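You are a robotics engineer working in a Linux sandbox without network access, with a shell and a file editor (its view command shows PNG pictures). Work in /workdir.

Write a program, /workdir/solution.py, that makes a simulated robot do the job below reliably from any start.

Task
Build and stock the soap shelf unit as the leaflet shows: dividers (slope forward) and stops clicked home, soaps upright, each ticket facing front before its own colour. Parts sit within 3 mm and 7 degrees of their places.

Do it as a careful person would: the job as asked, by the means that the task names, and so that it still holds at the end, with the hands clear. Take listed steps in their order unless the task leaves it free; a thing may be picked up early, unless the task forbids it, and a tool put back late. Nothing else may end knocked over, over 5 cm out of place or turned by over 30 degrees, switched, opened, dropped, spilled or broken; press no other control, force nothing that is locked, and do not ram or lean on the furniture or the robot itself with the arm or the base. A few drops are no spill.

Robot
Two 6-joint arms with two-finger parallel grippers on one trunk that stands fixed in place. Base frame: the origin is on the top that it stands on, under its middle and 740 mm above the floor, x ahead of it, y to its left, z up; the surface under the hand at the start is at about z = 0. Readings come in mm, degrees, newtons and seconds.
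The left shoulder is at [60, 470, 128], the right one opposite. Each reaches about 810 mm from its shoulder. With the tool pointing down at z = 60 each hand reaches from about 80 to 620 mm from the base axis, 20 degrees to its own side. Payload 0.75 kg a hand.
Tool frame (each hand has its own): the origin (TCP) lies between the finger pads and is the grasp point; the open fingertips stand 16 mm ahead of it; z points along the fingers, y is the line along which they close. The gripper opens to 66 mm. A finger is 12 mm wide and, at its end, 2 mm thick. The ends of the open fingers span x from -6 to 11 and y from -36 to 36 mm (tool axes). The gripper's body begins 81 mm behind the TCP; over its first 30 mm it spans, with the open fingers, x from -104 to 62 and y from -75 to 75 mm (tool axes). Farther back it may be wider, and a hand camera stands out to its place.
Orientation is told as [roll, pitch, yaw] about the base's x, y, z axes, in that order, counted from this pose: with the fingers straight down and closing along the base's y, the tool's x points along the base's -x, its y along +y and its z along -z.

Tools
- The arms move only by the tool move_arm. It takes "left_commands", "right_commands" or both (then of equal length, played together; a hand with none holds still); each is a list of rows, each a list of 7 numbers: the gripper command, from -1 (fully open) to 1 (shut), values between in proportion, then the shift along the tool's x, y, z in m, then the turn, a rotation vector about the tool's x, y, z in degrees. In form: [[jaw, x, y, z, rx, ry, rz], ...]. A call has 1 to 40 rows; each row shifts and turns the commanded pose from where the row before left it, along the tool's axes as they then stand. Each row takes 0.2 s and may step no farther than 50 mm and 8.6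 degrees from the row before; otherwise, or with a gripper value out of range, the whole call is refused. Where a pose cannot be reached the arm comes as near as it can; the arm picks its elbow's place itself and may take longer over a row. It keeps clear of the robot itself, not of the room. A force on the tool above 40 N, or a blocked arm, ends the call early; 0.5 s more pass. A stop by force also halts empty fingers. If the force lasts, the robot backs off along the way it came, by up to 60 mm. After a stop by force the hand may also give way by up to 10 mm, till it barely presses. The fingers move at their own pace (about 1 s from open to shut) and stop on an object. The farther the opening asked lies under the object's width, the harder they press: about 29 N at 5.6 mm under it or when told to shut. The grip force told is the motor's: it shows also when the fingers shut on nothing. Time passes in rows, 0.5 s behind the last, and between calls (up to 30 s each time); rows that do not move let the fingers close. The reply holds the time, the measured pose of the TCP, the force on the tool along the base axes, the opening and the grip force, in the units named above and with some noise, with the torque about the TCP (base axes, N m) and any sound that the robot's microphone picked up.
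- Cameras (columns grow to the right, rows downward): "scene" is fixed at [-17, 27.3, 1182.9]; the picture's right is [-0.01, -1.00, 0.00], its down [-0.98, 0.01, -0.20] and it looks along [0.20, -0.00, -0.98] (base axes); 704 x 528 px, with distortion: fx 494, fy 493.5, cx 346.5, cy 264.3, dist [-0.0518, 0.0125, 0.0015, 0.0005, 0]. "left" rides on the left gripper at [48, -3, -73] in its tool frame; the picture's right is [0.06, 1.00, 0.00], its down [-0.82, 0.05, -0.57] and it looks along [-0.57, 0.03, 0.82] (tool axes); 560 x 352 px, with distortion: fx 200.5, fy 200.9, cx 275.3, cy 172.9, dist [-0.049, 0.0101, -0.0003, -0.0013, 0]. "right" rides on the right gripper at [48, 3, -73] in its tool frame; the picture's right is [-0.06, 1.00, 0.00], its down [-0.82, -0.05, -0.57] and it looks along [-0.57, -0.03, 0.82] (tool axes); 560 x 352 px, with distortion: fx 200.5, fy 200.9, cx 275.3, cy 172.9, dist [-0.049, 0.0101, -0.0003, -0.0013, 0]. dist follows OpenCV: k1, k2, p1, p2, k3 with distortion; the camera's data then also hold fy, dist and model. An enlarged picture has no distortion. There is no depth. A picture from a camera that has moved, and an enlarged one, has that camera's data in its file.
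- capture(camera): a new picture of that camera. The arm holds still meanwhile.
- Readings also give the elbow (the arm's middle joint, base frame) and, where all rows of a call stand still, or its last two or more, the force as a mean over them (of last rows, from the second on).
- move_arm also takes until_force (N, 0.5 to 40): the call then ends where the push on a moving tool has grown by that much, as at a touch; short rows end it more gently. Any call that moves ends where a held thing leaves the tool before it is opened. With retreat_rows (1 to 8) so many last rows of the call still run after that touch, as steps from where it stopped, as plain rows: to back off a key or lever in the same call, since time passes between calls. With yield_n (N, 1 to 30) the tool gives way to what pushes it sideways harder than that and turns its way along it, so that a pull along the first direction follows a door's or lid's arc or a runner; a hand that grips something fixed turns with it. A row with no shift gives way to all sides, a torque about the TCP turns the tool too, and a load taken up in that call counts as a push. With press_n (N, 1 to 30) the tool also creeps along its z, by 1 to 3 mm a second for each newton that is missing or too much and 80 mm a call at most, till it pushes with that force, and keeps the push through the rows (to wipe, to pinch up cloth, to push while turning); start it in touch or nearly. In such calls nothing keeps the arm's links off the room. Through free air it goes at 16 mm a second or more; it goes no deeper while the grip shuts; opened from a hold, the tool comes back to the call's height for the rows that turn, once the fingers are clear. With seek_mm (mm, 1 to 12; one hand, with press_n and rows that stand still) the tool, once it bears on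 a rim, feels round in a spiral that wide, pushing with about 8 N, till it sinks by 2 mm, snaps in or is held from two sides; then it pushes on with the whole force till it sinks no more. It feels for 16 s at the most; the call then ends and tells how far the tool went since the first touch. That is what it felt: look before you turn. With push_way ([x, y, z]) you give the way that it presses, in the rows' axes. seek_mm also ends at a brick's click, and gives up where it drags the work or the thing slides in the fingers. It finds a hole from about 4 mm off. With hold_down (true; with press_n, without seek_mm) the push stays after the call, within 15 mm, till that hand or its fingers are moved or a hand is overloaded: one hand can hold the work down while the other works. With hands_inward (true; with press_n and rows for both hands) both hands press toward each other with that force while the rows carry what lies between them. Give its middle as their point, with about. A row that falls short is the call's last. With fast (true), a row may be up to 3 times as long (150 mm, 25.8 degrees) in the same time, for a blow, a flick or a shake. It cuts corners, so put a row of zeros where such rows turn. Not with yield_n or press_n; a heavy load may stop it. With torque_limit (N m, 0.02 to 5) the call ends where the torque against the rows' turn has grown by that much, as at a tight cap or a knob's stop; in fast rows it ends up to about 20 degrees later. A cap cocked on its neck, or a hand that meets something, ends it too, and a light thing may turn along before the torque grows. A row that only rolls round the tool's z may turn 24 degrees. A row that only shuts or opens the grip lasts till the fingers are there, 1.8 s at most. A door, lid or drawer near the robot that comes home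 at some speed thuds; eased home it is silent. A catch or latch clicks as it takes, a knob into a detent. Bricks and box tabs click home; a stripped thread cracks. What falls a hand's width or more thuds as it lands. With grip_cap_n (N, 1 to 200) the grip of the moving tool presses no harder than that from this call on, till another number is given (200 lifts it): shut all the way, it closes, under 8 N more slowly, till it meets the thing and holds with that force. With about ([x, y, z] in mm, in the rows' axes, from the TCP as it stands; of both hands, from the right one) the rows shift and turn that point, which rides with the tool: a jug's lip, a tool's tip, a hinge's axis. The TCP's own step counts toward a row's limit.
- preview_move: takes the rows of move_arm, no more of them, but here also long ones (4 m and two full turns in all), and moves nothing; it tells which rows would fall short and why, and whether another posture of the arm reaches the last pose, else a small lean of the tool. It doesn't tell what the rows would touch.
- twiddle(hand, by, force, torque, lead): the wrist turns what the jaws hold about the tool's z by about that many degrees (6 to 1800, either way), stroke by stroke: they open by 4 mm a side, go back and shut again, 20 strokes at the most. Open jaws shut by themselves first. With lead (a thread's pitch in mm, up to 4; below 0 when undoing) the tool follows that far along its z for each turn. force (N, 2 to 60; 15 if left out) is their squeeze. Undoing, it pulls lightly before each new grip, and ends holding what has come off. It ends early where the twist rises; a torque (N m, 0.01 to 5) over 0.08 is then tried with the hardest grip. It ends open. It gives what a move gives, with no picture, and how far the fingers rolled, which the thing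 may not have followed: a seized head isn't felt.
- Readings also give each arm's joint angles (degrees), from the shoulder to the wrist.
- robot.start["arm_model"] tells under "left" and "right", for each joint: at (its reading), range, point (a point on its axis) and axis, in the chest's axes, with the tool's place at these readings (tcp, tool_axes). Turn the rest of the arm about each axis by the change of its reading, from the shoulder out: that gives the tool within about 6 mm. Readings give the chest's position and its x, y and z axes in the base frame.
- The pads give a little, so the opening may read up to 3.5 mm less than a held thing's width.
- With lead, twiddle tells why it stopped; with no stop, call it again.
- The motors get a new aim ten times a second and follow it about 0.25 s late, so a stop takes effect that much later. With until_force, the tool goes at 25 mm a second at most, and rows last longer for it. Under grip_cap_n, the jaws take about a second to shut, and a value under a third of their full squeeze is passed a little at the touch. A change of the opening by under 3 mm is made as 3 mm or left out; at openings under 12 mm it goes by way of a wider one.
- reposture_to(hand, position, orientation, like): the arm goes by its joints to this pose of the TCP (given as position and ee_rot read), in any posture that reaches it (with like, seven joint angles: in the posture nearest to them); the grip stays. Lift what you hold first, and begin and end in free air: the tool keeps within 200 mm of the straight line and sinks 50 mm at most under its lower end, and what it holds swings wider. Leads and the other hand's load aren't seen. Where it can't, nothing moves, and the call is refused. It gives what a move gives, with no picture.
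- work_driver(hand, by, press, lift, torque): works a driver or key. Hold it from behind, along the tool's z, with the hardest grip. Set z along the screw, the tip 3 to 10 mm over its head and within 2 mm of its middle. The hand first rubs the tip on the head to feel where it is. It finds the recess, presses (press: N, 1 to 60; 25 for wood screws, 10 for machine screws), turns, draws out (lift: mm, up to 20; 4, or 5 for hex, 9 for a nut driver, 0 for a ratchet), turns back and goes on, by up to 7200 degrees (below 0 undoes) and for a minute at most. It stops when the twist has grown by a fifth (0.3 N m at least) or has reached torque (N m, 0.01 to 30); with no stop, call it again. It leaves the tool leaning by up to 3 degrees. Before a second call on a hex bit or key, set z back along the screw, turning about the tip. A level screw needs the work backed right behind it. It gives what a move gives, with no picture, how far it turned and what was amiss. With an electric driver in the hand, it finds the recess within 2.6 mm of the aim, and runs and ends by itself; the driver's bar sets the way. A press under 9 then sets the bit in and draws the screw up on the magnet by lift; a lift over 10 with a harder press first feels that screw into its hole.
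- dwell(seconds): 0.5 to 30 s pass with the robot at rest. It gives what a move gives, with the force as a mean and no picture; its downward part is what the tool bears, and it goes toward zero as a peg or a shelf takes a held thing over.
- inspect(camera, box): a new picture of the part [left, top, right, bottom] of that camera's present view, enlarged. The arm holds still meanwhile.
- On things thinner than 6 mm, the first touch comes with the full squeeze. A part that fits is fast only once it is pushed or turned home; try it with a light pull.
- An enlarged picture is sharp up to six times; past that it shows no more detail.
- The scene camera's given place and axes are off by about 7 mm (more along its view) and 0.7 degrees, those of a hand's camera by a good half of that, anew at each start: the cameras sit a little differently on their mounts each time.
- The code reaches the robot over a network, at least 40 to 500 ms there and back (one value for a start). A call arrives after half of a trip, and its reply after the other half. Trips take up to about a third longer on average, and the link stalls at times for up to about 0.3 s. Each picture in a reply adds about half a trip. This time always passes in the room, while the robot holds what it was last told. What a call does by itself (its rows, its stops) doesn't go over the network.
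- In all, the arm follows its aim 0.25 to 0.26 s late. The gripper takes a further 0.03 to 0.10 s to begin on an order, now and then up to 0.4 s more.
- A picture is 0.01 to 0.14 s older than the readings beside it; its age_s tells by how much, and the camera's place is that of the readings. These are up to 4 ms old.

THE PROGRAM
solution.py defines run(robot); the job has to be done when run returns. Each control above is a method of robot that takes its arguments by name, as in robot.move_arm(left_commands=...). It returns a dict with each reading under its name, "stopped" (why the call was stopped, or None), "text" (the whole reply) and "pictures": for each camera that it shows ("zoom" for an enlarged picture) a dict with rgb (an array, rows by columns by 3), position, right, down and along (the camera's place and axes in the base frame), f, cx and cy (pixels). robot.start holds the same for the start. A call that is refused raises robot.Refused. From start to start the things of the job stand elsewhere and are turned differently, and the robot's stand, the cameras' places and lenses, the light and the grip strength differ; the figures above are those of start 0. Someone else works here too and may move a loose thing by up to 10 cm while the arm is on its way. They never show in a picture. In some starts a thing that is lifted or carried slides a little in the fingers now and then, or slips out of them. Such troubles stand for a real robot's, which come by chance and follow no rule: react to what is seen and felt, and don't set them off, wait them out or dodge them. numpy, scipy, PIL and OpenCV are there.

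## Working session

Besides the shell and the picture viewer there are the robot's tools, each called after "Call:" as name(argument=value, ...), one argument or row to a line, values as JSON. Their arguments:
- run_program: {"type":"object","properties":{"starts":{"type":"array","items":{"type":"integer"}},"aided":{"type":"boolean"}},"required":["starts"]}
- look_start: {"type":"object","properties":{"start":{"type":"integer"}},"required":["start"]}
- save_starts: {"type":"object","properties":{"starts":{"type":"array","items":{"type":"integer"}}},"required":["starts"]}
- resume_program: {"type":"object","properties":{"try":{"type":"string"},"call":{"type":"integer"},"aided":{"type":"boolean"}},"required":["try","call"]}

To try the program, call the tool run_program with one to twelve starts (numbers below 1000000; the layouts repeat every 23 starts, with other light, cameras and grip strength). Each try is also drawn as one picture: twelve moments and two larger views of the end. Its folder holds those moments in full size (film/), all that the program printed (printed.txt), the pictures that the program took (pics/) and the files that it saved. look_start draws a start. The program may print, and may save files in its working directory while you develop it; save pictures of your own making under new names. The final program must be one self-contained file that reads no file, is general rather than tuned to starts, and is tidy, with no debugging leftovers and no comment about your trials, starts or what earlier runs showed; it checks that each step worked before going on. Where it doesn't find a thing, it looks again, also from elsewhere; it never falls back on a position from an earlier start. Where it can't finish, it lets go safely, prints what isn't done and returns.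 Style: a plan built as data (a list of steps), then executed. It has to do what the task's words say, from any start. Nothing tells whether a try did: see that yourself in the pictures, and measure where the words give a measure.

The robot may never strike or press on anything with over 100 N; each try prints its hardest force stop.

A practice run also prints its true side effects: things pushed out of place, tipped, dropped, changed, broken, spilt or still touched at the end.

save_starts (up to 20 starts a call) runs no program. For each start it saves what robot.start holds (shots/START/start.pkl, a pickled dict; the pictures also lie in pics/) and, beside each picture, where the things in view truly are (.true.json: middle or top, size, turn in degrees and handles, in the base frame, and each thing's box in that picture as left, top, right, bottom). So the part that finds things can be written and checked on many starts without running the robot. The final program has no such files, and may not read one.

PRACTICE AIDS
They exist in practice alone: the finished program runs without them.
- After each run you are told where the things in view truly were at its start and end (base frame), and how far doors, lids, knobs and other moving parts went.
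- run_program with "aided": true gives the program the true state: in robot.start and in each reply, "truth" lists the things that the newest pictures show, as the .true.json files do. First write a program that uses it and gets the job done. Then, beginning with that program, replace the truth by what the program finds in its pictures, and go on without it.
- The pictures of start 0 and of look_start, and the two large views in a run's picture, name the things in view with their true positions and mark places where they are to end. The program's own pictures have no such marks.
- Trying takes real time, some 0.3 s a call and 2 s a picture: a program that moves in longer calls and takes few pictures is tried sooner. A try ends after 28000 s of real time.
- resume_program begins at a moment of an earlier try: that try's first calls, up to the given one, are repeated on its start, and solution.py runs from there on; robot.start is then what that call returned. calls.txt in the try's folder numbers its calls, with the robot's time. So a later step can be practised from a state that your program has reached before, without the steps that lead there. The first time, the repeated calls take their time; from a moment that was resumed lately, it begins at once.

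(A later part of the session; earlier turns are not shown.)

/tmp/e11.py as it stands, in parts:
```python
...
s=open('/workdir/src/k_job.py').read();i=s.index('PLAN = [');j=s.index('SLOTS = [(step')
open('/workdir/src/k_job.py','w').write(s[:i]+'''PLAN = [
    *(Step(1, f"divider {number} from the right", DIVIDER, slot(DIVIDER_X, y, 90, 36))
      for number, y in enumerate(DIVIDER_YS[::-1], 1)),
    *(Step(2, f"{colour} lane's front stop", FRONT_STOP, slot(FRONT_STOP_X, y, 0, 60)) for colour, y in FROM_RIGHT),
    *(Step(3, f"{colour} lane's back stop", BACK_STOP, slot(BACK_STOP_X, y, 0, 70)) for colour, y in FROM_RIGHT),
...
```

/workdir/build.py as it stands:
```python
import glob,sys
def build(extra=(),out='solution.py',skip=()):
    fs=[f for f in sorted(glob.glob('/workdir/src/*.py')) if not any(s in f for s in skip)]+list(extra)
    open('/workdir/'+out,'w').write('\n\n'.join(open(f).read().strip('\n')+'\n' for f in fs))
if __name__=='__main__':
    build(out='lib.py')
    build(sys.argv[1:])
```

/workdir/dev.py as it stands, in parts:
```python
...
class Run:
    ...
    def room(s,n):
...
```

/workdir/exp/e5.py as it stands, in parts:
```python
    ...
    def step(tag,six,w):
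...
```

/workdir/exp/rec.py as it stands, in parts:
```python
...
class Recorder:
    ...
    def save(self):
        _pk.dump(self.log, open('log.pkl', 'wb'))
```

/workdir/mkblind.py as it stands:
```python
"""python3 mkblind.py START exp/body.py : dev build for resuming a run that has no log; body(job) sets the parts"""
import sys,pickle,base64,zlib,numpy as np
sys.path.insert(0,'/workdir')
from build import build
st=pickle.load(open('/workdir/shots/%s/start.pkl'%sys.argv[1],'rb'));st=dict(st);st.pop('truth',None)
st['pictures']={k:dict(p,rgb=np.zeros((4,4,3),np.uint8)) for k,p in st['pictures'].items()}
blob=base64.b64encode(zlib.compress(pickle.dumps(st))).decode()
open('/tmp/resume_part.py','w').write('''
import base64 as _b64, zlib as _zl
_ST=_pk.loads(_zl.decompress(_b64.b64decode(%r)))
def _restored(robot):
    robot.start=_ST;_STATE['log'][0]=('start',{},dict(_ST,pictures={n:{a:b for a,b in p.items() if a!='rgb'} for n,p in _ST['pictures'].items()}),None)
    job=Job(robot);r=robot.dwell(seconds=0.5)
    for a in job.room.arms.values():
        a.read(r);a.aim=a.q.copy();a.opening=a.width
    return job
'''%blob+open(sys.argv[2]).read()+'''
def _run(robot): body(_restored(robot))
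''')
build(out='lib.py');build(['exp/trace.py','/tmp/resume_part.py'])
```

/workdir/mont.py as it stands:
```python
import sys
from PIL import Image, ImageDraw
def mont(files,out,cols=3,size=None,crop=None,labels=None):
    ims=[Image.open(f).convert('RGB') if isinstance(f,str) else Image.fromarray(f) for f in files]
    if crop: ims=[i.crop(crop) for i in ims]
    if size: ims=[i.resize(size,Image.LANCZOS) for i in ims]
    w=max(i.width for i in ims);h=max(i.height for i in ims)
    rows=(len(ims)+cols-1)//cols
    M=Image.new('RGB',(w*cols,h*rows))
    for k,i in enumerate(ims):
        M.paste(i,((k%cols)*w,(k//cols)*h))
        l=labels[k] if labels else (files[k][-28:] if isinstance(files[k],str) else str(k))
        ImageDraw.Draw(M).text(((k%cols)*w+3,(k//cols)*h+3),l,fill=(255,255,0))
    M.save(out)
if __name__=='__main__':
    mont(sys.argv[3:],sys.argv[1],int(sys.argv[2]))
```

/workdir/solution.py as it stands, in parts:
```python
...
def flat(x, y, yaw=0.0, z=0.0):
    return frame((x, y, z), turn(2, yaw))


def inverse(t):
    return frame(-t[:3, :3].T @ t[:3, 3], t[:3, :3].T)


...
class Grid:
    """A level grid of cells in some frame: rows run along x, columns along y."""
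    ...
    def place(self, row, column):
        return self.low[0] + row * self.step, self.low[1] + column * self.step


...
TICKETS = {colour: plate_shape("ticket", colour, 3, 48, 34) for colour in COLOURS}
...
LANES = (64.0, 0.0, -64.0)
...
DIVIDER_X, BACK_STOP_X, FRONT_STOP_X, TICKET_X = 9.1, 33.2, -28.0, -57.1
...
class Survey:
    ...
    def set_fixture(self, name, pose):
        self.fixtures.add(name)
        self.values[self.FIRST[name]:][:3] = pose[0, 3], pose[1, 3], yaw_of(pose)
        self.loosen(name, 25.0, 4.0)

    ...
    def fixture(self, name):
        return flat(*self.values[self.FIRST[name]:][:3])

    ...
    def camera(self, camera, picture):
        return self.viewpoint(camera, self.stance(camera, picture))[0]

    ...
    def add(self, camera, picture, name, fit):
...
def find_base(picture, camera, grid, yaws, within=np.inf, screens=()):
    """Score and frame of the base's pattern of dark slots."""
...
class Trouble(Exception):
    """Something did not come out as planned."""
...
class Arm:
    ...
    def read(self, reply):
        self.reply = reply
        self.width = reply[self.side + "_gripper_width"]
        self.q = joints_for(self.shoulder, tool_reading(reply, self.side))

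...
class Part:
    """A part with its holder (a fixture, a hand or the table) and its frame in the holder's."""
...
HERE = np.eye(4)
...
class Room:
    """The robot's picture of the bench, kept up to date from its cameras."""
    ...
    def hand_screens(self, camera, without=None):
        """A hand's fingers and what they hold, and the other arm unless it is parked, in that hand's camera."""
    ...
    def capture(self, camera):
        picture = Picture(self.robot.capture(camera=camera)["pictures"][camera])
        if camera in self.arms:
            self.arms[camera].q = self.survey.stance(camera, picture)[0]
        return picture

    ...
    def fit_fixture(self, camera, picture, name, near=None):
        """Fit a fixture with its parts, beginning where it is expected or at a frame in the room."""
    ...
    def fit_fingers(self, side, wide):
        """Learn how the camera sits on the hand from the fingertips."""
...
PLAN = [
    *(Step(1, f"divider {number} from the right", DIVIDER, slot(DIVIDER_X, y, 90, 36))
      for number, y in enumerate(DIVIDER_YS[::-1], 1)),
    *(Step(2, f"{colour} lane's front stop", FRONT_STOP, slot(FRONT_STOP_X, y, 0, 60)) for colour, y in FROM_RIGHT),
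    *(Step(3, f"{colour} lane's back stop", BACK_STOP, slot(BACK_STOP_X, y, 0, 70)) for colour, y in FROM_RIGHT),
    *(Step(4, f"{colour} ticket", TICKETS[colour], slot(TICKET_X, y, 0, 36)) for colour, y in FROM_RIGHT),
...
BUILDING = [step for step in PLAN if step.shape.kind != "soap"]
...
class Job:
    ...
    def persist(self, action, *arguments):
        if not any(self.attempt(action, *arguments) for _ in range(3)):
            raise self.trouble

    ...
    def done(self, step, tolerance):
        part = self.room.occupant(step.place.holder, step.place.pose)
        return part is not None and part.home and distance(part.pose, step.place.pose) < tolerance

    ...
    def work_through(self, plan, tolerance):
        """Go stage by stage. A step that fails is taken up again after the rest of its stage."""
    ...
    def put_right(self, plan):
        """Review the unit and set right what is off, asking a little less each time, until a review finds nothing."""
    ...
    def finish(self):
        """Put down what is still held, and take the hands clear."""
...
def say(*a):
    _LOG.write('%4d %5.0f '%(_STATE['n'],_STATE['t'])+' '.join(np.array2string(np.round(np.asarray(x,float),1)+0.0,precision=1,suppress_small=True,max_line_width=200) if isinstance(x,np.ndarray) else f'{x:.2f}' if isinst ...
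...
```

```bash
cd /workdir && cat runs/035_start97/log.txt | cut -c1-230; cat runs/035_start97/printed.txt | tail -5; sed -n 300,400p runs/033_start97/calls.txt | awk '{printf "%s:%s ", $1, substr($4,1,4)}'
```

```text
   7   564   fit scene base [-20.9  23.1  55.7  11.3  15.1   6.3] 392 0.10
   8   572   travel [ 0.6  2.7 -3.7  0.   0.2  0.2]
  10   572   fit right base [ 13.9 -30.4  -6.1  -3.4   3.   -1. ] 297 0.09
  12   572   fit scene base [-20.7  23.   55.3  11.2  15.1   6.2] 384 0.10
  13   579   travel [-0.6  1.2  0.6 -0.4  0.2  0. ]
  15   579   fit right base [-33.   20.8 -12.3  -0.2  -1.    5. ] 198 0.06
  17   579   fit scene base [-20.8  23.4  55.9  11.5  14.9   6.4] 380 0.10
  18   586   travel [-1.9 -1.  -2.  -0.2  0.   0. ]
  20   586   fit right base [ 51.6  -6.8 -29.7 -19.5  -1.   -6.9] 116 0.03
  22   586   fit scene base [-21.   21.3  56.   11.5  14.8   6.4] 375 0.10
  23   593   travel [-1.8 -0.5 -0.2  0.2  0.  -0.1]
  25   593   fit right base [ 0.9  3.   5.2  0.1 -2.6 -1. ] 1635 0.55
  28   599   fit scene rack [ 0.8  1.9  4.  -0.5  0.2 -1. ] 569 1.00
  29   606   travel [ 3.1 -0.5  1.5  0.   0.   0. ]
  31   606   fingers right [ 46.7   1.5 -69.4]
  31   606   fit right base [-3.9 61.  -1.2 -0.4  0.1  0.1] 546 0.34
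  31   606   fit right base [-4.1 -2.4 -1.1 -0.3  0.5  0.1] 964 0.50
  31   606   fit right base [ -4.1 -66.8  -0.5  -0.7   0.6   0. ] 746 0.42
  31   606 TROUBLE prepare the right hand's camera does not find the base
  31   606 RECOVER
  34   613   fit scene base [ 9.1 -5.6 -0.7  0.   0.1  1.1] 1884 0.62
  36   613   fit scene rack [-0.1  0.1  0.5  0.   0.   0. ] 569 1.00
  38   613   part soap [-3.7  0.2 -3.6  0.   0.1 -4. ] 385 0.93 0.91 
  38   613   part soap [ 0.5  3.2  5.5 -0.9  0.   0. ] 77 0.25 0.27 
  38   613   part soap [  7.8  -1.2   8.6   0.  -12.2   0. ] 117 0.20 0.18 
  39   613   part soap [-1.3  2.  -2.6  0.1  0.1  0.3] 387 0.92 0.93 
  39   613   part soap [ 1.6 13.3  3.7  8.1  0.   0. ] 55 0.13 0.19 
  39   613   part soap [ 2.4 -0.1  0.2  0.   0.1  0. ] 117 0.20 0.17 
  40   613   part soap [ 0.3  1.9 -1.4 -0.1  0.1 -2. ] 393 0.95 0.96 
  40   613   part soap [ 0.8  1.4  7.2 -4.5  0.   0. ] 79 0.25 0.26 
  40   613   part soap [ 3.3  1.1 16.7  0.1  7.7  0. ] 185 0.41 0.43 
  41   613   part soap [-1.   3.   1.2 -0.1  0.2  3. ] 354 0.97 0.95 
  41   613   part soap [ 1.2 23.5  9.8 13.4  0.   0. ] 43 0.11 0.17 
  41   613   part soap [ 0.6 -4.2  0.   0.  -4.   0. ] 225 0.46 0.44 
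  42   613   part soap [-5.2  1.3 -2.1  0.   0.1 10.3] 387 0.89 0.87 
  42   613   part soap [ 3.8 -6.2 10.1 -8.7  0.   0. ] 71 0.17 0.20 
  42   613   part soap [ 0.1 -3.  16.   0.   6.7  0. ] 104 0.18 0.16 
  43   613   part soap [-0.7  0.9 -1.6  0.   0.1  6.6] 358 0.92 0.89 
  43   613   part soap [  3.1 -17.8  18.5 -10.2   0.    0. ] 102 0.14 0.13 
  43   613   part soap [-15.   -0.7   2.1   0.   17.3   0. ] 44 0.06 0.05 
  43   613 soaps [('g', 420, -197, 96), ('g', 433, -113, 170), ('p', 333, -237, 88), ('p', 118, -10, 23), ('o', 349, -379, 140), ('o', 247, -244, 137)]
  45   613   fit scene base [ 0.1 -0.1 -0.2  0.   0.1  0. ] 1867 0.61
  47   613   fit scene rack [-0.1  0.1  0.3 -0.1  0.   0. ] 569 1.00
  48   630   travel [-2.5 -0.4  0.6 -0.2  0.1 -0.1]
  50   630   fingers right [ 46.7   1.5 -69.1]
  50   630   fit right base [-0.5 62.4 -1.5 -0.4  0.3  0.2] 545 0.34
  50   630   fit right base [-0.2 -1.5 -1.2 -0.4  0.1 -0.1] 966 0.49
  50   630   fit right base [ -0.3 -65.7  -0.7  -0.5   0.1  -0.1] 727 0.41
  50   630 TROUBLE prepare the right hand's camera does not find the base
  50   630 RECOVER
  53   638   fit scene base [ 0.  -0.1 -0.2  0.   0.1  0. ] 1870 0.61
  55   638   fit scene rack [-0.1  0.   0.3 -0.1  0.   0. ] 569 1.00
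  56   638 soaps [('g', 420, -197, 96), ('g', 433, -113, 170), ('p', 333, -237, 88), ('p', 118, -10, 23), ('o', 349, -379, 140), ('o', 247, -244, 137)]
  58   638   fit scene base [ 0.  -0.1 -0.1  0.   0.1  0. ] 1858 0.61
  60   638   fit scene rack [-0.1  0.   0.2 -0.1  0.   0. ] 569 1.00
  61   651   travel [ 1.2 -0.1  0.4 -0.2  0.1 -0.1]
  63   651   fingers right [ 46.7   1.5 -69. ]
  63   651   fit right base [-0.6 62.6 -1.6 -0.4  0.5  0.2] 505 0.33
  63   651   fit right base [-0.1 -1.3 -1.2 -0.4  0.1 -0.1] 949 0.51
  63   651   fit right base [ -0.2 -65.5  -0.7  -0.5   0.1  -0.2] 711 0.41
  63   651 TROUBLE prepare the right hand's camera does not find the base
  63   651 STOP the right hand's camera does not find the base
  64   658 END real 102 cpu 21
['front orange soap', 'front green soap', 'front pink soap', 'back orange soap', 'back green soap', 'back pink soap']
300:move 301:move 302:capt 303:move 304:capt 305:move 306:move 307:capt 308:move 309:move 310:move 311:capt 312:capt 313:move 314:capt 315:move 316:capt 317:move 318:capt 319:move 320:move 321:move 322:move 323:move 324:capt 325:move 326:capt 327:move 328:move 329:move 330:capt 331:move 332:move 333:move 334:capt 335:capt 336:insp 337:insp 338:move 339:capt 340:move 341:capt 342:move 343:capt 344:move 345:move 346:move 347:move 348:move 349:capt 350:move 351:capt 352:move 353:move 354:move 355:capt 356:move 357:move 358:move 359:capt 360:move 361:capt 362:move 363:capt 364:move 365:capt 366:move 367:capt 368:move 369:move 370:move 371:move 372:move 373:capt 374:move 375:capt 376:move 377:move 378:capt 379:move 380:capt 381:move 382:capt 383:move 384:move 385:move 386:move 387:capt 388:move 389:capt 390:move 391:capt 392:move 393:capt 394:move 395:capt 396:move 397:move 398:move 399:move 400:move 
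```

View /workdir/runs/035_start97/film.png

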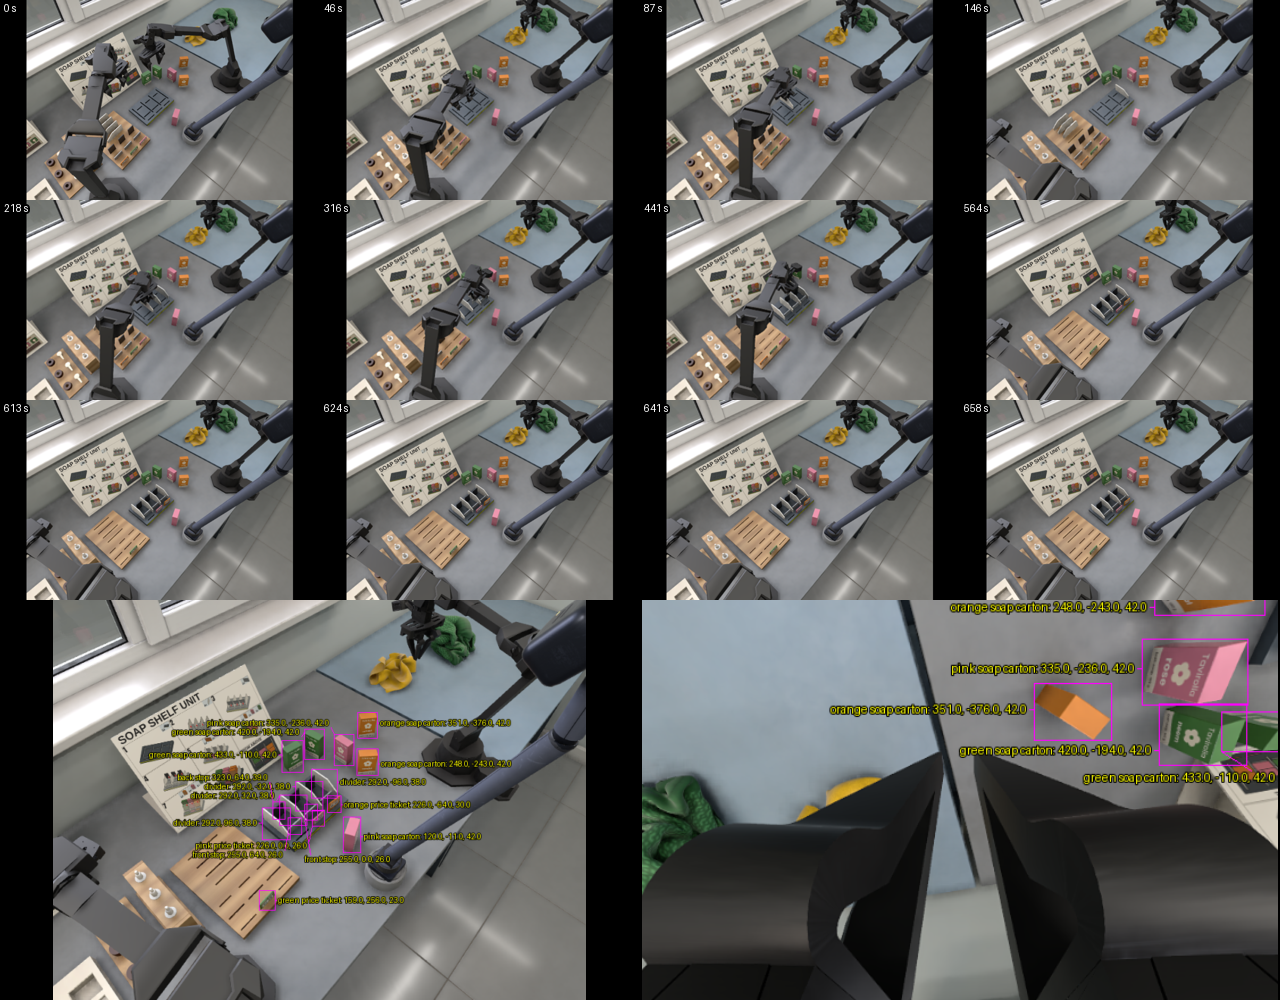

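```bash
cd /workdir && cat > exp/built.py <<'E'
def _first_look(self, side):
    picture = self.capture(side)
    self.fit_fingers(side, picture)
    base = self.survey.fixture("base")
    view, grid = inverse(base) @ self.survey.camera(side, picture), Grid((-140, -180), (140, 180), 2)
    _, match = find_base(picture, view, grid, np.arange(-12, 13, 2), 70, self.hand_screens(side))
    fits = [self.fit_fixture(side, picture, "base", base @ m @ flat(0, y)) for y in LANES for m in (match,HERE)]
    fit = max(fits, key=lambda fit: fit.share * fit.seen ** 0.25)
    if fit.share < 0.4: raise Trouble('first look')
    self.survey.add(side, picture, "base", fit)
Room.first_look=_first_look
def body(job):
    job.room.parts=[Part(s.shape,'base',s.place.pose.copy(),True) for s in BUILDING[:-1]]+[p for p in job.room.parts if p.shape is TICKETS['green']]
    job.room.survey.set_fixture('base',flat(292-DIVIDER_X,0,0))
    try:
        job.persist(job.prepare)
        for steps in (BUILDING, PLAN):
            job.work_through(steps, job.AIMED)
            job.put_right(steps)
    except Trouble as t: say('STOP',t)
    job.finish()
    print([step.name for step in PLAN if not job.done(step, job.ALLOWED)])
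E
python3 mkblind.py 97 exp/built.py && python3 -c "import ast;ast.parse(open('solution.py').read())" && wc -c solution.py
```

```text
118350 solution.py
```

Call:
resume_program(
  try="033_start97",
  call=335,
)

```text
start 97: the program ran to its end; ended at 1110 s after 302 calls; force stops 0; side effects: none; picture: runs/036_start97/film.png
truly, at the start (base frame, mm): green price ticket middle [155.0, 255.0, 23.0], turned -87.0 degrees; green soap carton middle [433.0, -110.0, 42.0], turned 81.0 degrees; green soap carton middle [420.0, -194.0, 42.0], turned -174.0 degrees; pink price ticket middle [159.0, 191.0, 23.0], turned -87.0 degrees; pink soap carton middle [120.0, -11.0, 42.0], turned 113.0 degrees; pink soap carton middle [335.0, -236.0, 42.0], turned 178.0 degrees; orange price ticket middle [152.0, 319.0, 23.0], turned -87.0 degrees; orange soap carton middle [248.0, -243.0, 42.0], turned -134.0 degrees; orange soap carton middle [351.0, -376.0, 42.0], turned -130.0 degrees; divider middle [285.0, 263.0, 35.0], turned -177.0 degrees; divider middle [321.0, 265.0, 35.0], turned -177.0 degrees; divider middle [357.0, 267.0, 35.0], turned -177.0 degrees; divider middle [393.0, 269.0, 35.0], turned -177.0 degrees; front stop middle [192.0, 321.0, 23.0], turned -87.0 degrees; back stop middle [239.0, 324.0, 36.0], turned -87.0 degrees; front stop middle [195.0, 258.0, 23.0], turned -87.0 degrees
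truly, at the end (base frame, mm): green price ticket middle [226.0, 64.0, 26.0], turned -90.0 degrees; green soap carton middle [300.0, 64.0, 60.0], turned -90.0 degrees; green soap carton middle [271.0, 65.0, 60.0], turned -90.0 degrees; pink price ticket middle [226.0, 0.0, 26.0], turned -90.0 degrees; pink soap carton middle [299.0, -1.0, 60.0], turned 90.0 degrees; pink soap carton middle [271.0, 1.0, 60.0], turned -90.0 degrees; orange price ticket middle [226.0, -64.0, 26.0], turned -90.0 degrees; orange soap carton middle [300.0, -65.0, 60.0], turned 90.0 degrees; orange soap carton middle [271.0, -65.0, 60.0], turned -90.0 degrees; divider middle [292.0, -96.0, 38.0], turned -90.0 degrees; divider middle [292.0, -32.0, 38.0], turned -90.0 degrees; divider middle [292.0, 32.0, 38.0], turned -90.0 degrees; divider middle [292.0, 96.0, 38.0], turned -90.0 degrees; front stop middle [255.0, 64.0, 26.0], turned -90.0 degrees; front stop middle [255.0, 0.0, 26.0], turned -90.0 degrees; back stop middle [323.0, -64.0, 39.0], turned -90.0 degrees
[]
```

```bash
cd /workdir && grep -n -E "STEP|REVIEW|TROUBLE|part ticket|HOP|seat|RECOVER|ACROSS|put" runs/036_start97/log.txt | cut -c1-260; grep -n -B26 -m1 REVIEW runs/036_start97/log.txt | grep -E "fit|travel" | cut -c1-200
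```

```text
46:  32   611 STEP green ticket
48:  33   611 HOP left rack [0. 0.] -> base [-57.1  64. ] 3/14/-0 yaw -90 0.08
69:  53   650   seat True (0, 0) 0.50
73:  56   654   part ticket [ 0.   0.1 -0.1 -0.6 -0.1 -0.1] 72 1.00 1.00 
74:  56   654   put [0. 0. 0. 0. 0. 0.]
75:  56   654 STEP END green ticket
78:  59   667   part ticket [ 0.5  1.7  3.4  7.6  1.7 -0.3] 39 0.97 0.94 
79:  59   667   part ticket [ 0.2 -0.3  1.6 12.7  0.7 -0.2] 31 0.71 0.80 
80:  59   667   part ticket [ 0.1  1.5  0.5 -1.  -0.1 -0.1] 38 0.97 0.93 
81:  59   667   part ticket [ 0.  -0.1  0.   0.  -0.1  0.1] 27 1.00 1.00 
82:  59   667   part ticket [0. 0. 0. 0. 0. 0.] 0 0.00 0.00 
83:  59   667   part ticket [-0.2 -0.3 -1.7 -7.5 -1.5 -0.1] 37 1.00 1.00 
84:  59   667   part ticket [0. 0. 0. 0. 0. 0.] 0 0.00 0.00 
85:  59   667   part ticket [0. 0. 0. 0. 0. 0.] 0 0.00 0.00 
86:  59   667   part ticket [0. 0. 0. 0. 0. 0.] 0 0.00 0.00 
89:  61   670   part ticket [0. 0. 0. 0. 0. 0.] 0 0.00 0.00 
90:  61   670   part ticket [0. 0. 0. 0. 0. 0.] 0 0.00 0.00 
91:  61   670   part ticket [0. 0. 0. 0. 0. 0.] 0 0.00 0.00 
92:  61   670   part ticket [ 0.   0.   0.3 -0.7 -0.1  0. ] 53 1.00 1.00 
93:  61   670   part ticket [-0.2  0.2 -1.6  6.8 -1.4  0.2] 36 1.00 1.00 
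94:  61   670   part ticket [-0.3 -0.9 -2.2 -9.6 -1.9  0.3] 52 1.00 1.00 
95:  61   670   part ticket [ 0.   0.4  0.1  0.6 -0.1  0. ] 48 1.00 1.00 
96:  61   670   part ticket [-0.2  0.4 -1.1  6.1 -0.6 -0.2] 19 0.53 0.36 
97:  61   670   part ticket [-0.3 -0.1 -1.8 -7.2 -1.6 -0.2] 48 1.00 1.00 
98:  61   670 REVIEW [('oo', 0.5, 1.7, 3.4), ('pp', -0.0, 0.0, 0.0), ('gg', 0.0, -0.0, 0.0)]
99:  61   670 STEP orange ticket
101:  62   670 HOP right base [-56.6 -62.3] -> base [-57.1 -64. ] 3/14/-0 yaw 90 0.04
122:  81   701   seat True (0, 0) 5.20
126:  84   704   part ticket [-0.1 -0.1 -0.1  0.4  0.1  0.1] 89 1.00 1.00 
127:  84   704   put [0. 0. 0. 0. 0. 0.]
128:  84   704 STEP END orange ticket
131:  86   710   part ticket [ 0.  -0.9  0.2 -0.9 -0.1  0. ] 55 1.00 1.00 
132:  86   710   part ticket [-0.3 -0.1 -1.9  7.7 -1.7  0.1] 55 1.00 1.00 
133:  86   710   part ticket [-0.4 -1.8 -2.3 -9.9 -1.8  0.3] 54 1.00 1.00 
134:  86   710   part ticket [0.  0.6 0.3 1.1 0.  0.1] 44 1.00 1.00 
135:  86   710   part ticket [ 0.   1.2 -0.2 10.2  0.1  0. ] 41 0.91 0.83 
136:  86   710   part ticket [-0.2  0.  -1.6 -7.2 -1.5 -0.1] 44 0.98 0.99 
137:  86   710   part ticket [0. 0. 0. 0. 0. 0.] 0 0.00 0.00 
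138:  86   710   part ticket [0. 0. 0. 0. 0. 0.] 0 0.00 0.00 
139:  86   710   part ticket [0. 0. 0. 0. 0. 0.] 0 0.00 0.00 
142:  88   713   part ticket [0. 0. 0. 0. 0. 0.] 0 0.00 0.00 
143:  88   713   part ticket [0. 0. 0. 0. 0. 0.] 0 0.00 0.00 
144:  88   713   part ticket [0. 0. 0. 0. 0. 0.] 0 0.00 0.00 
145:  88   713   part ticket [ 0.  -0.3  0.2 -1.6  0.1  0. ] 52 1.00 1.00 
146:  88   713   part ticket [-0.3  0.5 -1.8  7.  -1.5  0.2] 52 1.00 1.00 
147:  88   713   part ticket [ 0.  -0.6 -0.3 -9.9  0.   0. ] 43 0.83 0.74 
148:  88   713   part ticket [ 0.   0.6  0.2  0.7 -0.1  0. ] 50 1.00 1.00 
149:  88   713   part ticket [-0.1  0.9 -0.6  8.2 -0.3 -0.1] 37 0.71 0.50 
150:  88   713   part ticket [-0.2  0.7 -1.7 -6.3 -1.4 -0.1] 30 0.86 0.94 
151:  88   713 REVIEW [('oo', -0.0, 0.0, 0.0), ('pp', -0.0, 0.0, 0.0), ('gg', 0.0, -0.0, 0.0)]
152:  88   713 STEP front orange soap
154:  90   720 HOP right table [ 349.9 -381.6] -> base [-12. -64.] 54/17/-0 yaw 180 0.34
183: 112   756   seat True (0, 0) 0.59
188: 115   760   put [  -0.2   -0.4    0.     0.     0.  -179.9]
189: 115   760 STEP END front orange soap
190: 115   760 STEP front green soap
192: 117   766 HOP right table [ 421.2 -199.9] -> base [-12.  64.] 27/17/10 yaw -90 1.55
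222: 145   809   seat True (0, 0) 1.60
227: 148   813   put [  -0.2    0.3    0.     0.     0.  -178.7]
228: 148   813 STEP END front green soap
229: 148   813 STEP front pink soap
231: 150   820 HOP right table [ 334.3 -240. ] -> base [-12.   0.] 27/17/-0 yaw -90 0.70
260: 174   860   seat True (0, 0) 0.43
265: 177   864   put [ -0.2   0.1   0.    0.    0.  179.7]
266: 177   864 STEP END front pink soap
267: 177   864 STEP back orange soap
269: 179   871 HOP right table [ 248.  -246.6] -> base [ 16.7 -64. ] 54/17/-0 yaw 0 0.49
298: 202   916   seat True (0, 0) -0.06
303: 205   919   put [ 0.  -1.   0.   0.   0.  -0.1]
304: 205   919 STEP END back orange soap
305: 205   919 STEP back green soap
307: 207   925 HOP right table [ 435.  -115.8] -> table [135.  90.] 54/17/5 yaw 180 7.51
327: 224   959   seat True (0, 0) 0.98
331: 227   962   put [  -0.3   -1.     0.     0.     0.  -179.8]
333: 229   969 HOP left table [136.   89.7] -> base [16.7 64. ] 54/17/-0 yaw 0 0.17
362: 262  1035   seat True (0, 0) -0.42
367: 265  1038   put [-0.2 -0.5  0.   0.   0.   0.3]
368: 265  1038 STEP END back green soap
369: 265  1038 STEP back pink soap
371: 267  1044 HOP right table [120.6 -11.6] -> base [16.7  0. ] 54/6/-0 yaw 0 5.22
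400: 290  1084   seat True (0, 0) -0.78
405: 293  1087   put [-1.  -1.   0.   0.   0.   0.1]
406: 293  1087 STEP END back pink soap
409: 295  1091   part ticket [ 0.3  0.  -0.1  0.3  0.   0.1] 116 0.99 0.99 
410: 295  1091   part ticket [ 0.1  1.2 -3.5  9.3 -0.8  0. ] 118 0.99 1.00 
411: 295  1091   part ticket [ 0.  -1.  -3.4 -8.7 -0.7  0.4] 112 0.98 0.99 
412: 295  1091   part ticket [-0.2  0.3  1.1  0.1 -0.7  0.2] 103 0.99 0.99 
413: 295  1091   part ticket [-0.4  1.3 -2.2  9.4 -1.3 -0.1] 104 0.99 1.00 
414: 295  1091   part ticket [-0.2 -0.8 -2.2 -8.8 -1.6  0.4] 118 0.99 1.00 
415: 295  1091   part ticket [0. 0. 0. 0. 0. 0.] 0 0.00 0.00 
416: 295  1091   part ticket [0. 0. 0. 0. 0. 0.] 0 0.00 0.00 
417: 295  1091   part ticket [0. 0. 0. 0. 0. 0.] 0 0.00 0.00 
420: 297  1095   part ticket [0. 0. 0. 0. 0. 0.] 0 0.00 0.00 
421: 297  1095   part ticket [0. 0. 0. 0. 0. 0.] 0 0.00 0.00 
422: 297  1095   part ticket [0. 0. 0. 0. 0. 0.] 0 0.00 0.00 
423: 297  1095   part ticket [-0.3  0.1  1.3 -0.9 -1.  -0.5] 123 1.00 1.00 
424: 297  1095   part ticket [-0.3  1.2 -1.9  8.3 -1.8 -0.5] 121 1.00 1.00 
425: 297  1095   part ticket [ -0.5  -0.8  -2.1 -10.1  -1.7  -0.2] 123 1.00 1.00 
426: 297  1095   part ticket [ 0.2  0.1 -0.4  0.5  0.1 -0.1] 123 1.00 1.00 
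427: 297  1095   part ticket [ 0.   0.9 -3.3  9.1 -0.9 -0.7] 120 0.97 0.98 
428: 297  1095   part ticket [ 0.  -1.  -3.3 -8.3 -0.9  0.2] 116 0.93 0.92 
445: 301  1103 REVIEW [('oo', 0.0, -0.0, 0.0), ('pp', -0.0, -0.0, 0.0), ('gg', -0.0, 0.0, 0.0), ('fo', -0.3, -0.3, 0.0), ('fg', -0.5, 0.2, 0.0), ('fp', -0.4, 0.3, 0.0), ('bo', 0.1, -1.1, 0.0), ('bg', -0.1, -0.4, 0.0), ('bp', -0.8, -1.2, 0.0)]
72-  56   654   fit left base [ 0.1  0.1 -0.2 -0.1  0.   0. ] 921 0.69
76-  58   667   travel [-0.8 -0.3  0.4 -0.1  0.2  0.3]
77-  59   667   fit right base [ 0.7  1.   0.7  0.2 -0.3 -0.1] 662 0.72
87-  60   670   travel [-0.8  1.   0.6  0.1  0.  -0.1]
88-  61   670   fit right base [ 0.9  0.1 -0.8 -0.2 -0.3 -0.2] 742 0.85
```

View /workdir/runs/036_start97/film.png

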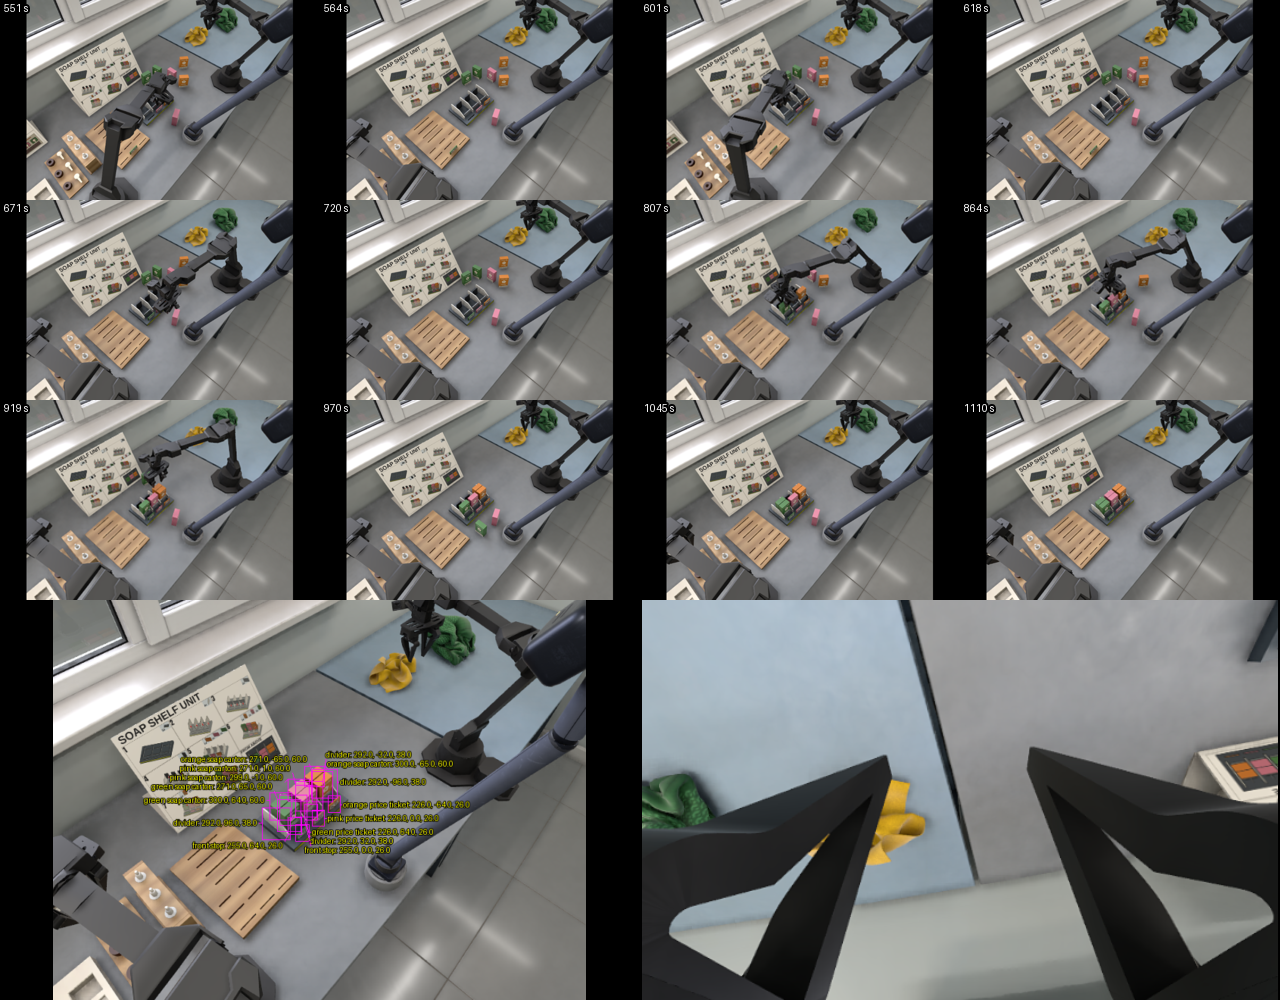

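```bash
cd /workdir && sed -n 99,128p runs/036_start97/log.txt | cut -c1-200; cat dev.py | head -60; ls runs/036_start97/pics | head -100 | tr '\n' ' '
```

```text
  61   670 STEP orange ticket
  62   670 soaps [('g', 421, -200, 96), ('g', 435, -116, 170), ('p', 334, -240, 88), ('p', 121, -12, 23), ('o', 350, -382, 140), ('o', 248, -247, 136)]
  62   670 HOP right base [-56.6 -62.3] -> base [-57.1 -64. ] 3/14/-0 yaw 90 0.04
  63   678   travel [-0.4 -1.2  1.3 -0.1  0.   0.1]
  64   678   fit right base [-0.2  0.3  0.   0.1  0.3  0.1] 908 0.58
  65   680   go [-0.1 -1.3 -0.1  0.  -0.1  0.2]
  66   680   fit right base [-0.1  0.1  0.1  0.1  0.1  0. ] 856 0.59
  67   682   settle 1 [ 0.2 -2.1  0.8  0.1 -0.2  0.2] -> [-1.   0.8  1.3  0.6  0.   0.2]
  68   684   go [-0.5  0.3  0.1  0.1  0.1  0. ]
  69   684   fit right base [-0.5 -0.8  0.3 -0.2  0.1 -0.2] 675 0.53
  69   684   settle 0 [-0.4 -0.7  0.4  0.   0.1 -0.2] -> [-0.4 -0.7  0.4  0.   0.1 -0.2]
  72   688   jaw 0 1.70 33.20 [-1.  -0.3 -0.8  0.  -0.1 -0.1]
  73   690   go [-0.6  0.   2.   0.2  0.1  0.3]
  73   690   held [ 0.   0.6 -0.1  0.1  0.   0. ]
  74   693   travel [ 0.2 -0.6 -0.8  0.1  0.   0.5]
  75   693   fit right base [ 0.1  0.  -0.3  0.1  0.2  0.1] 650 0.57
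  76   696   go [ 0.7  0.8 -0.4  0.1 -0.1  0. ]
  77   696   fit right base [-0.3  0.1 -0.1  0.   0.2  0.1] 642 0.66
  77   696   settle 0 [ 0.9  0.4  0.7  0.3 -0.3 -0.1] -> [ 0.9  0.4  0.7  0.3 -0.3 -0.1]
  78   698   go [-0.5 -0.1 -2.5  0.1 -0.1  0. ]
  79   699   push 5 [-0.2  0.1  0.2  0.  -0.1  0. ] [ 1.8  5.5 14.2]
  80   699   fit right base [-0.3  0.1  0.2  0.   0.1  0.1] 569 0.66
  80   699   height 4.82 -> 4.67
  81   701   seat True (0, 0) 5.20
  82   702   jaw 13 12.80 0.00 [-1.1 -0.2 -0.1  0.1 -0.3  0.1]
  83   704   go [-0.7 -0.4  2.8  0.2  0.  -0.2]
  84   704   fit right base [ 0.1  0.  -0.1 -0.1  0.2  0. ] 915 0.62
  84   704   part ticket [-0.1 -0.1 -0.1  0.4  0.1  0.1] 89 1.00 1.00 
  84   704   put [0. 0. 0. 0. 0. 0.]
  84   704 STEP END orange ticket
import json, pickle, numpy as np, cv2
from PIL import Image
from mont import mont
np.set_printoptions(precision=2,suppress=True,linewidth=160)
def loadpic(p):
    p=p.replace('.png','')
    d=json.load(open(p+'.json')); d['rgb']=np.array(Image.open(p+'.png').convert('RGB')); return d
def proj(d,P):
    P=np.asarray(P,float)
    R=np.array([d['right'],d['down'],d['along']]); q=(P-np.array(d['position']))@R.T
    x=q[...,0]/q[...,2];y=q[...,1]/q[...,2]
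    if 'dist' in d:
        k1,k2,p1,p2,k3=d['dist'];r=x*x+y*y;s=1+k1*r+k2*r*r
        x,y=x*s+2*p1*x*y+p2*(r+2*x*x),y*s+p1*(r+2*y*y)+2*p2*x*y
    return np.stack([d['f']*x+d['cx'],d.get('fy',d['f'])*y+d['cy']],-1)
def back(d,uv,z):
    uv=np.asarray(uv,float);R=np.array([d['right'],d['down'],d['along']])
    r=np.stack([(uv[...,0]-d['cx'])/d['f'],(uv[...,1]-d['cy'])/d['f'],np.ones(uv.shape[:-1])],-1)@R
    p=np.array(d['position']);return p+r*((z-p[2])/r[...,2])[...,None]
def rect(d,c,yaw,z,hx,hy,s):
    a=np.radians(yaw);xs=np.arange(hx,-hx,-1/s);ys=np.arange(hy,-hy,-1/s)
    X,Y=np.meshgrid(xs,ys,indexing='ij')
    P=np.stack([c[0]+X*np.cos(a)-Y*np.sin(a),c[1]+X*np.sin(a)+Y*np.cos(a),np.full_like(X,z)],-1)
    uv=proj(d,P).astype(np.float32)
    return cv2.remap(d['rgb'],uv[...,0],uv[...,1],cv2.INTER_CUBIC)
import glob
def lastrun(n=1): return sorted(glob.glob('/workdir/runs/*'))[-n]
def loadlog(d):
    if isinstance(d,int): d=glob.glob('/workdir/runs/%03d_*'%d)[0]
    return pickle.load(open(d+'/log.pkl','rb'))
def picof(e,name=None):
    ps=e[2]['pictures'];p=dict(ps[name] if name else list(ps.values())[0])
    p['rgb']=cv2.imdecode(np.frombuffer(p['rgb'],np.uint8),1);return p
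def overlay(p,pose,model,scenery=(),screens=(),scale=2,gain=None,img=None,col=(0,255,0)):
    import lib
    e=lib.visible_edges(p,pose,list(model),list(scenery),list(screens))
    if img is None:
        im=p.rgb.astype(float);g=gain or 130/np.percentile(im,75);im=np.clip(im*g,0,255).astype(np.uint8)
        im=cv2.resize(im,None,fx=scale,fy=scale,interpolation=cv2.INTER_CUBIC)
    else: im=img
    for u in p.project(lib.apply(pose,e.points)):
        u=(u+.5)*scale-.5
        cv2.circle(im,(int(u[0]*16),int(u[1]*16)),10,col,-1,cv2.LINE_AA,4)
    return im
def rd(r,h):
    import lib
    return lib.frame(r[h+'_position'],lib.Rotation.from_euler('xyz',r[h+'_ee_rot'],degrees=True).as_matrix()@lib.DOWN)
class Run:
    """restore the program's state at a picture call"""
    def __init__(s,d):
        s.d=sorted(glob.glob('/workdir/runs/%s*'%d))[0];s.L=pickle.load(open(s.d+'/log.pkl','rb'));fs=sorted((f for f in glob.glob(s.d+'/pics/*.png') if '/000_' not in f),key=lambda f:int(f.split('/')[-1].split('_')[0]));fs=fs[-len(s.pics()):];s.files=dict(zip(s.pics(),fs));assert len(fs)==len(s.pics()),(len(fs),len(s.pics()))
    def pic(s,n,name=None):
        import lib
        ps=s.L[n][2]['pictures'];name=name or list(ps)[0];p=dict(ps[name]);f=s.files[n] if n else '%s/pics/000_%s.png'%(s.d,name);p['rgb']=np.array(Image.open(f).convert('RGB')) if n or glob.glob(f) else np.zeros((4,4,3),np.uint8);return p
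    def cam(s,n): return s.L[n][1]['camera']
    def room(s,n):
        import lib
        st=dict(s.L[0][2]);st['pictures']={k:s.pic(0,k) for k in st['pictures']}
        R=lib.Room(type('F',(),dict(start=st)));S=s.L[n][3]
        R.survey.values=S['values'].copy();R.survey.doubt=S['doubt'].astype(float);R.survey.fixtures=S['fixtures'];R.survey.fold()
379_scene.json 379_scene.png 385_scene.json 385_scene.png 386_zoom.json 386_zoom.png 387_scene.json 387_scene.png 388_zoom.json 388_zoom.png 390_right.json 390_right.png 391_zoom.json 391_zoom.png 393_right.json 393_right.png 395_right.json 395_right.png 398_left.json 398_left.png 399_zoom.json 399_zoom.png 402_left.json 402_left.png 404_left.json 404_left.png 406_scene.json 406_scene.png 407_zoom.json 407_zoom.png 408_zoom.json 408_zoom.png 409_zoom.json 409_zoom.png 410_zoom.json 410_zoom.png 411_zoom.json 411_zoom.png 412_zoom.json 412_zoom.png 413_scene.json 413_scene.png 415_left.json 415_left.png 417_left.json 417_left.png 419_left.json 419_left.png 426_left.json 426_left.png 428_left.json 428_left.png 432_left.json 432_left.png 437_left.json 437_left.png 440_right.json 440_right.png 442_right.json 442_right.png 443_scene.json 443_scene.png 445_right.json 445_right.png 447_right.json 447_right.png 450_right.json 450_right.png 456_right.json 456_right.png 458_right.json 458_right.png 461_right.json 461_right.png 465_right.json 465_right.png 468_right.json 468_right.png 470_right.json 470_right.png 472_scene.json 472_scene.png 474_right.json 474_right.png 476_right.json 476_right.png 478_right.json 478_right.png 484_right.json 484_right.png 486_right.json 486_right.png 488_right.json 488_right.png 490_right.json 490_right.png 492_right.json 492_right.png 498_right.json 498_right.png 
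```

```bash
cd /workdir && python3 - <<'E'
from PIL import Image
import numpy as np, glob
fs=sorted(glob.glob('runs/036_start97/pics/*_right.png'),key=lambda f:int(f.split('/')[-1].split('_')[0]))
sel=[f'runs/036_start97/pics/{n}_right.png' for n in (440,442,468,470)]+fs[-4:-2]
ims=[Image.open(f).convert('RGB').resize((700,440),Image.BICUBIC) for f in sel]
W=Image.new('RGB',(1400,1320))
for i,im in enumerate(ims): W.paste(im,(700*(i%2),440*(i//2)))
W.save('/tmp/v.png')
E
```

```text
(no output)
```

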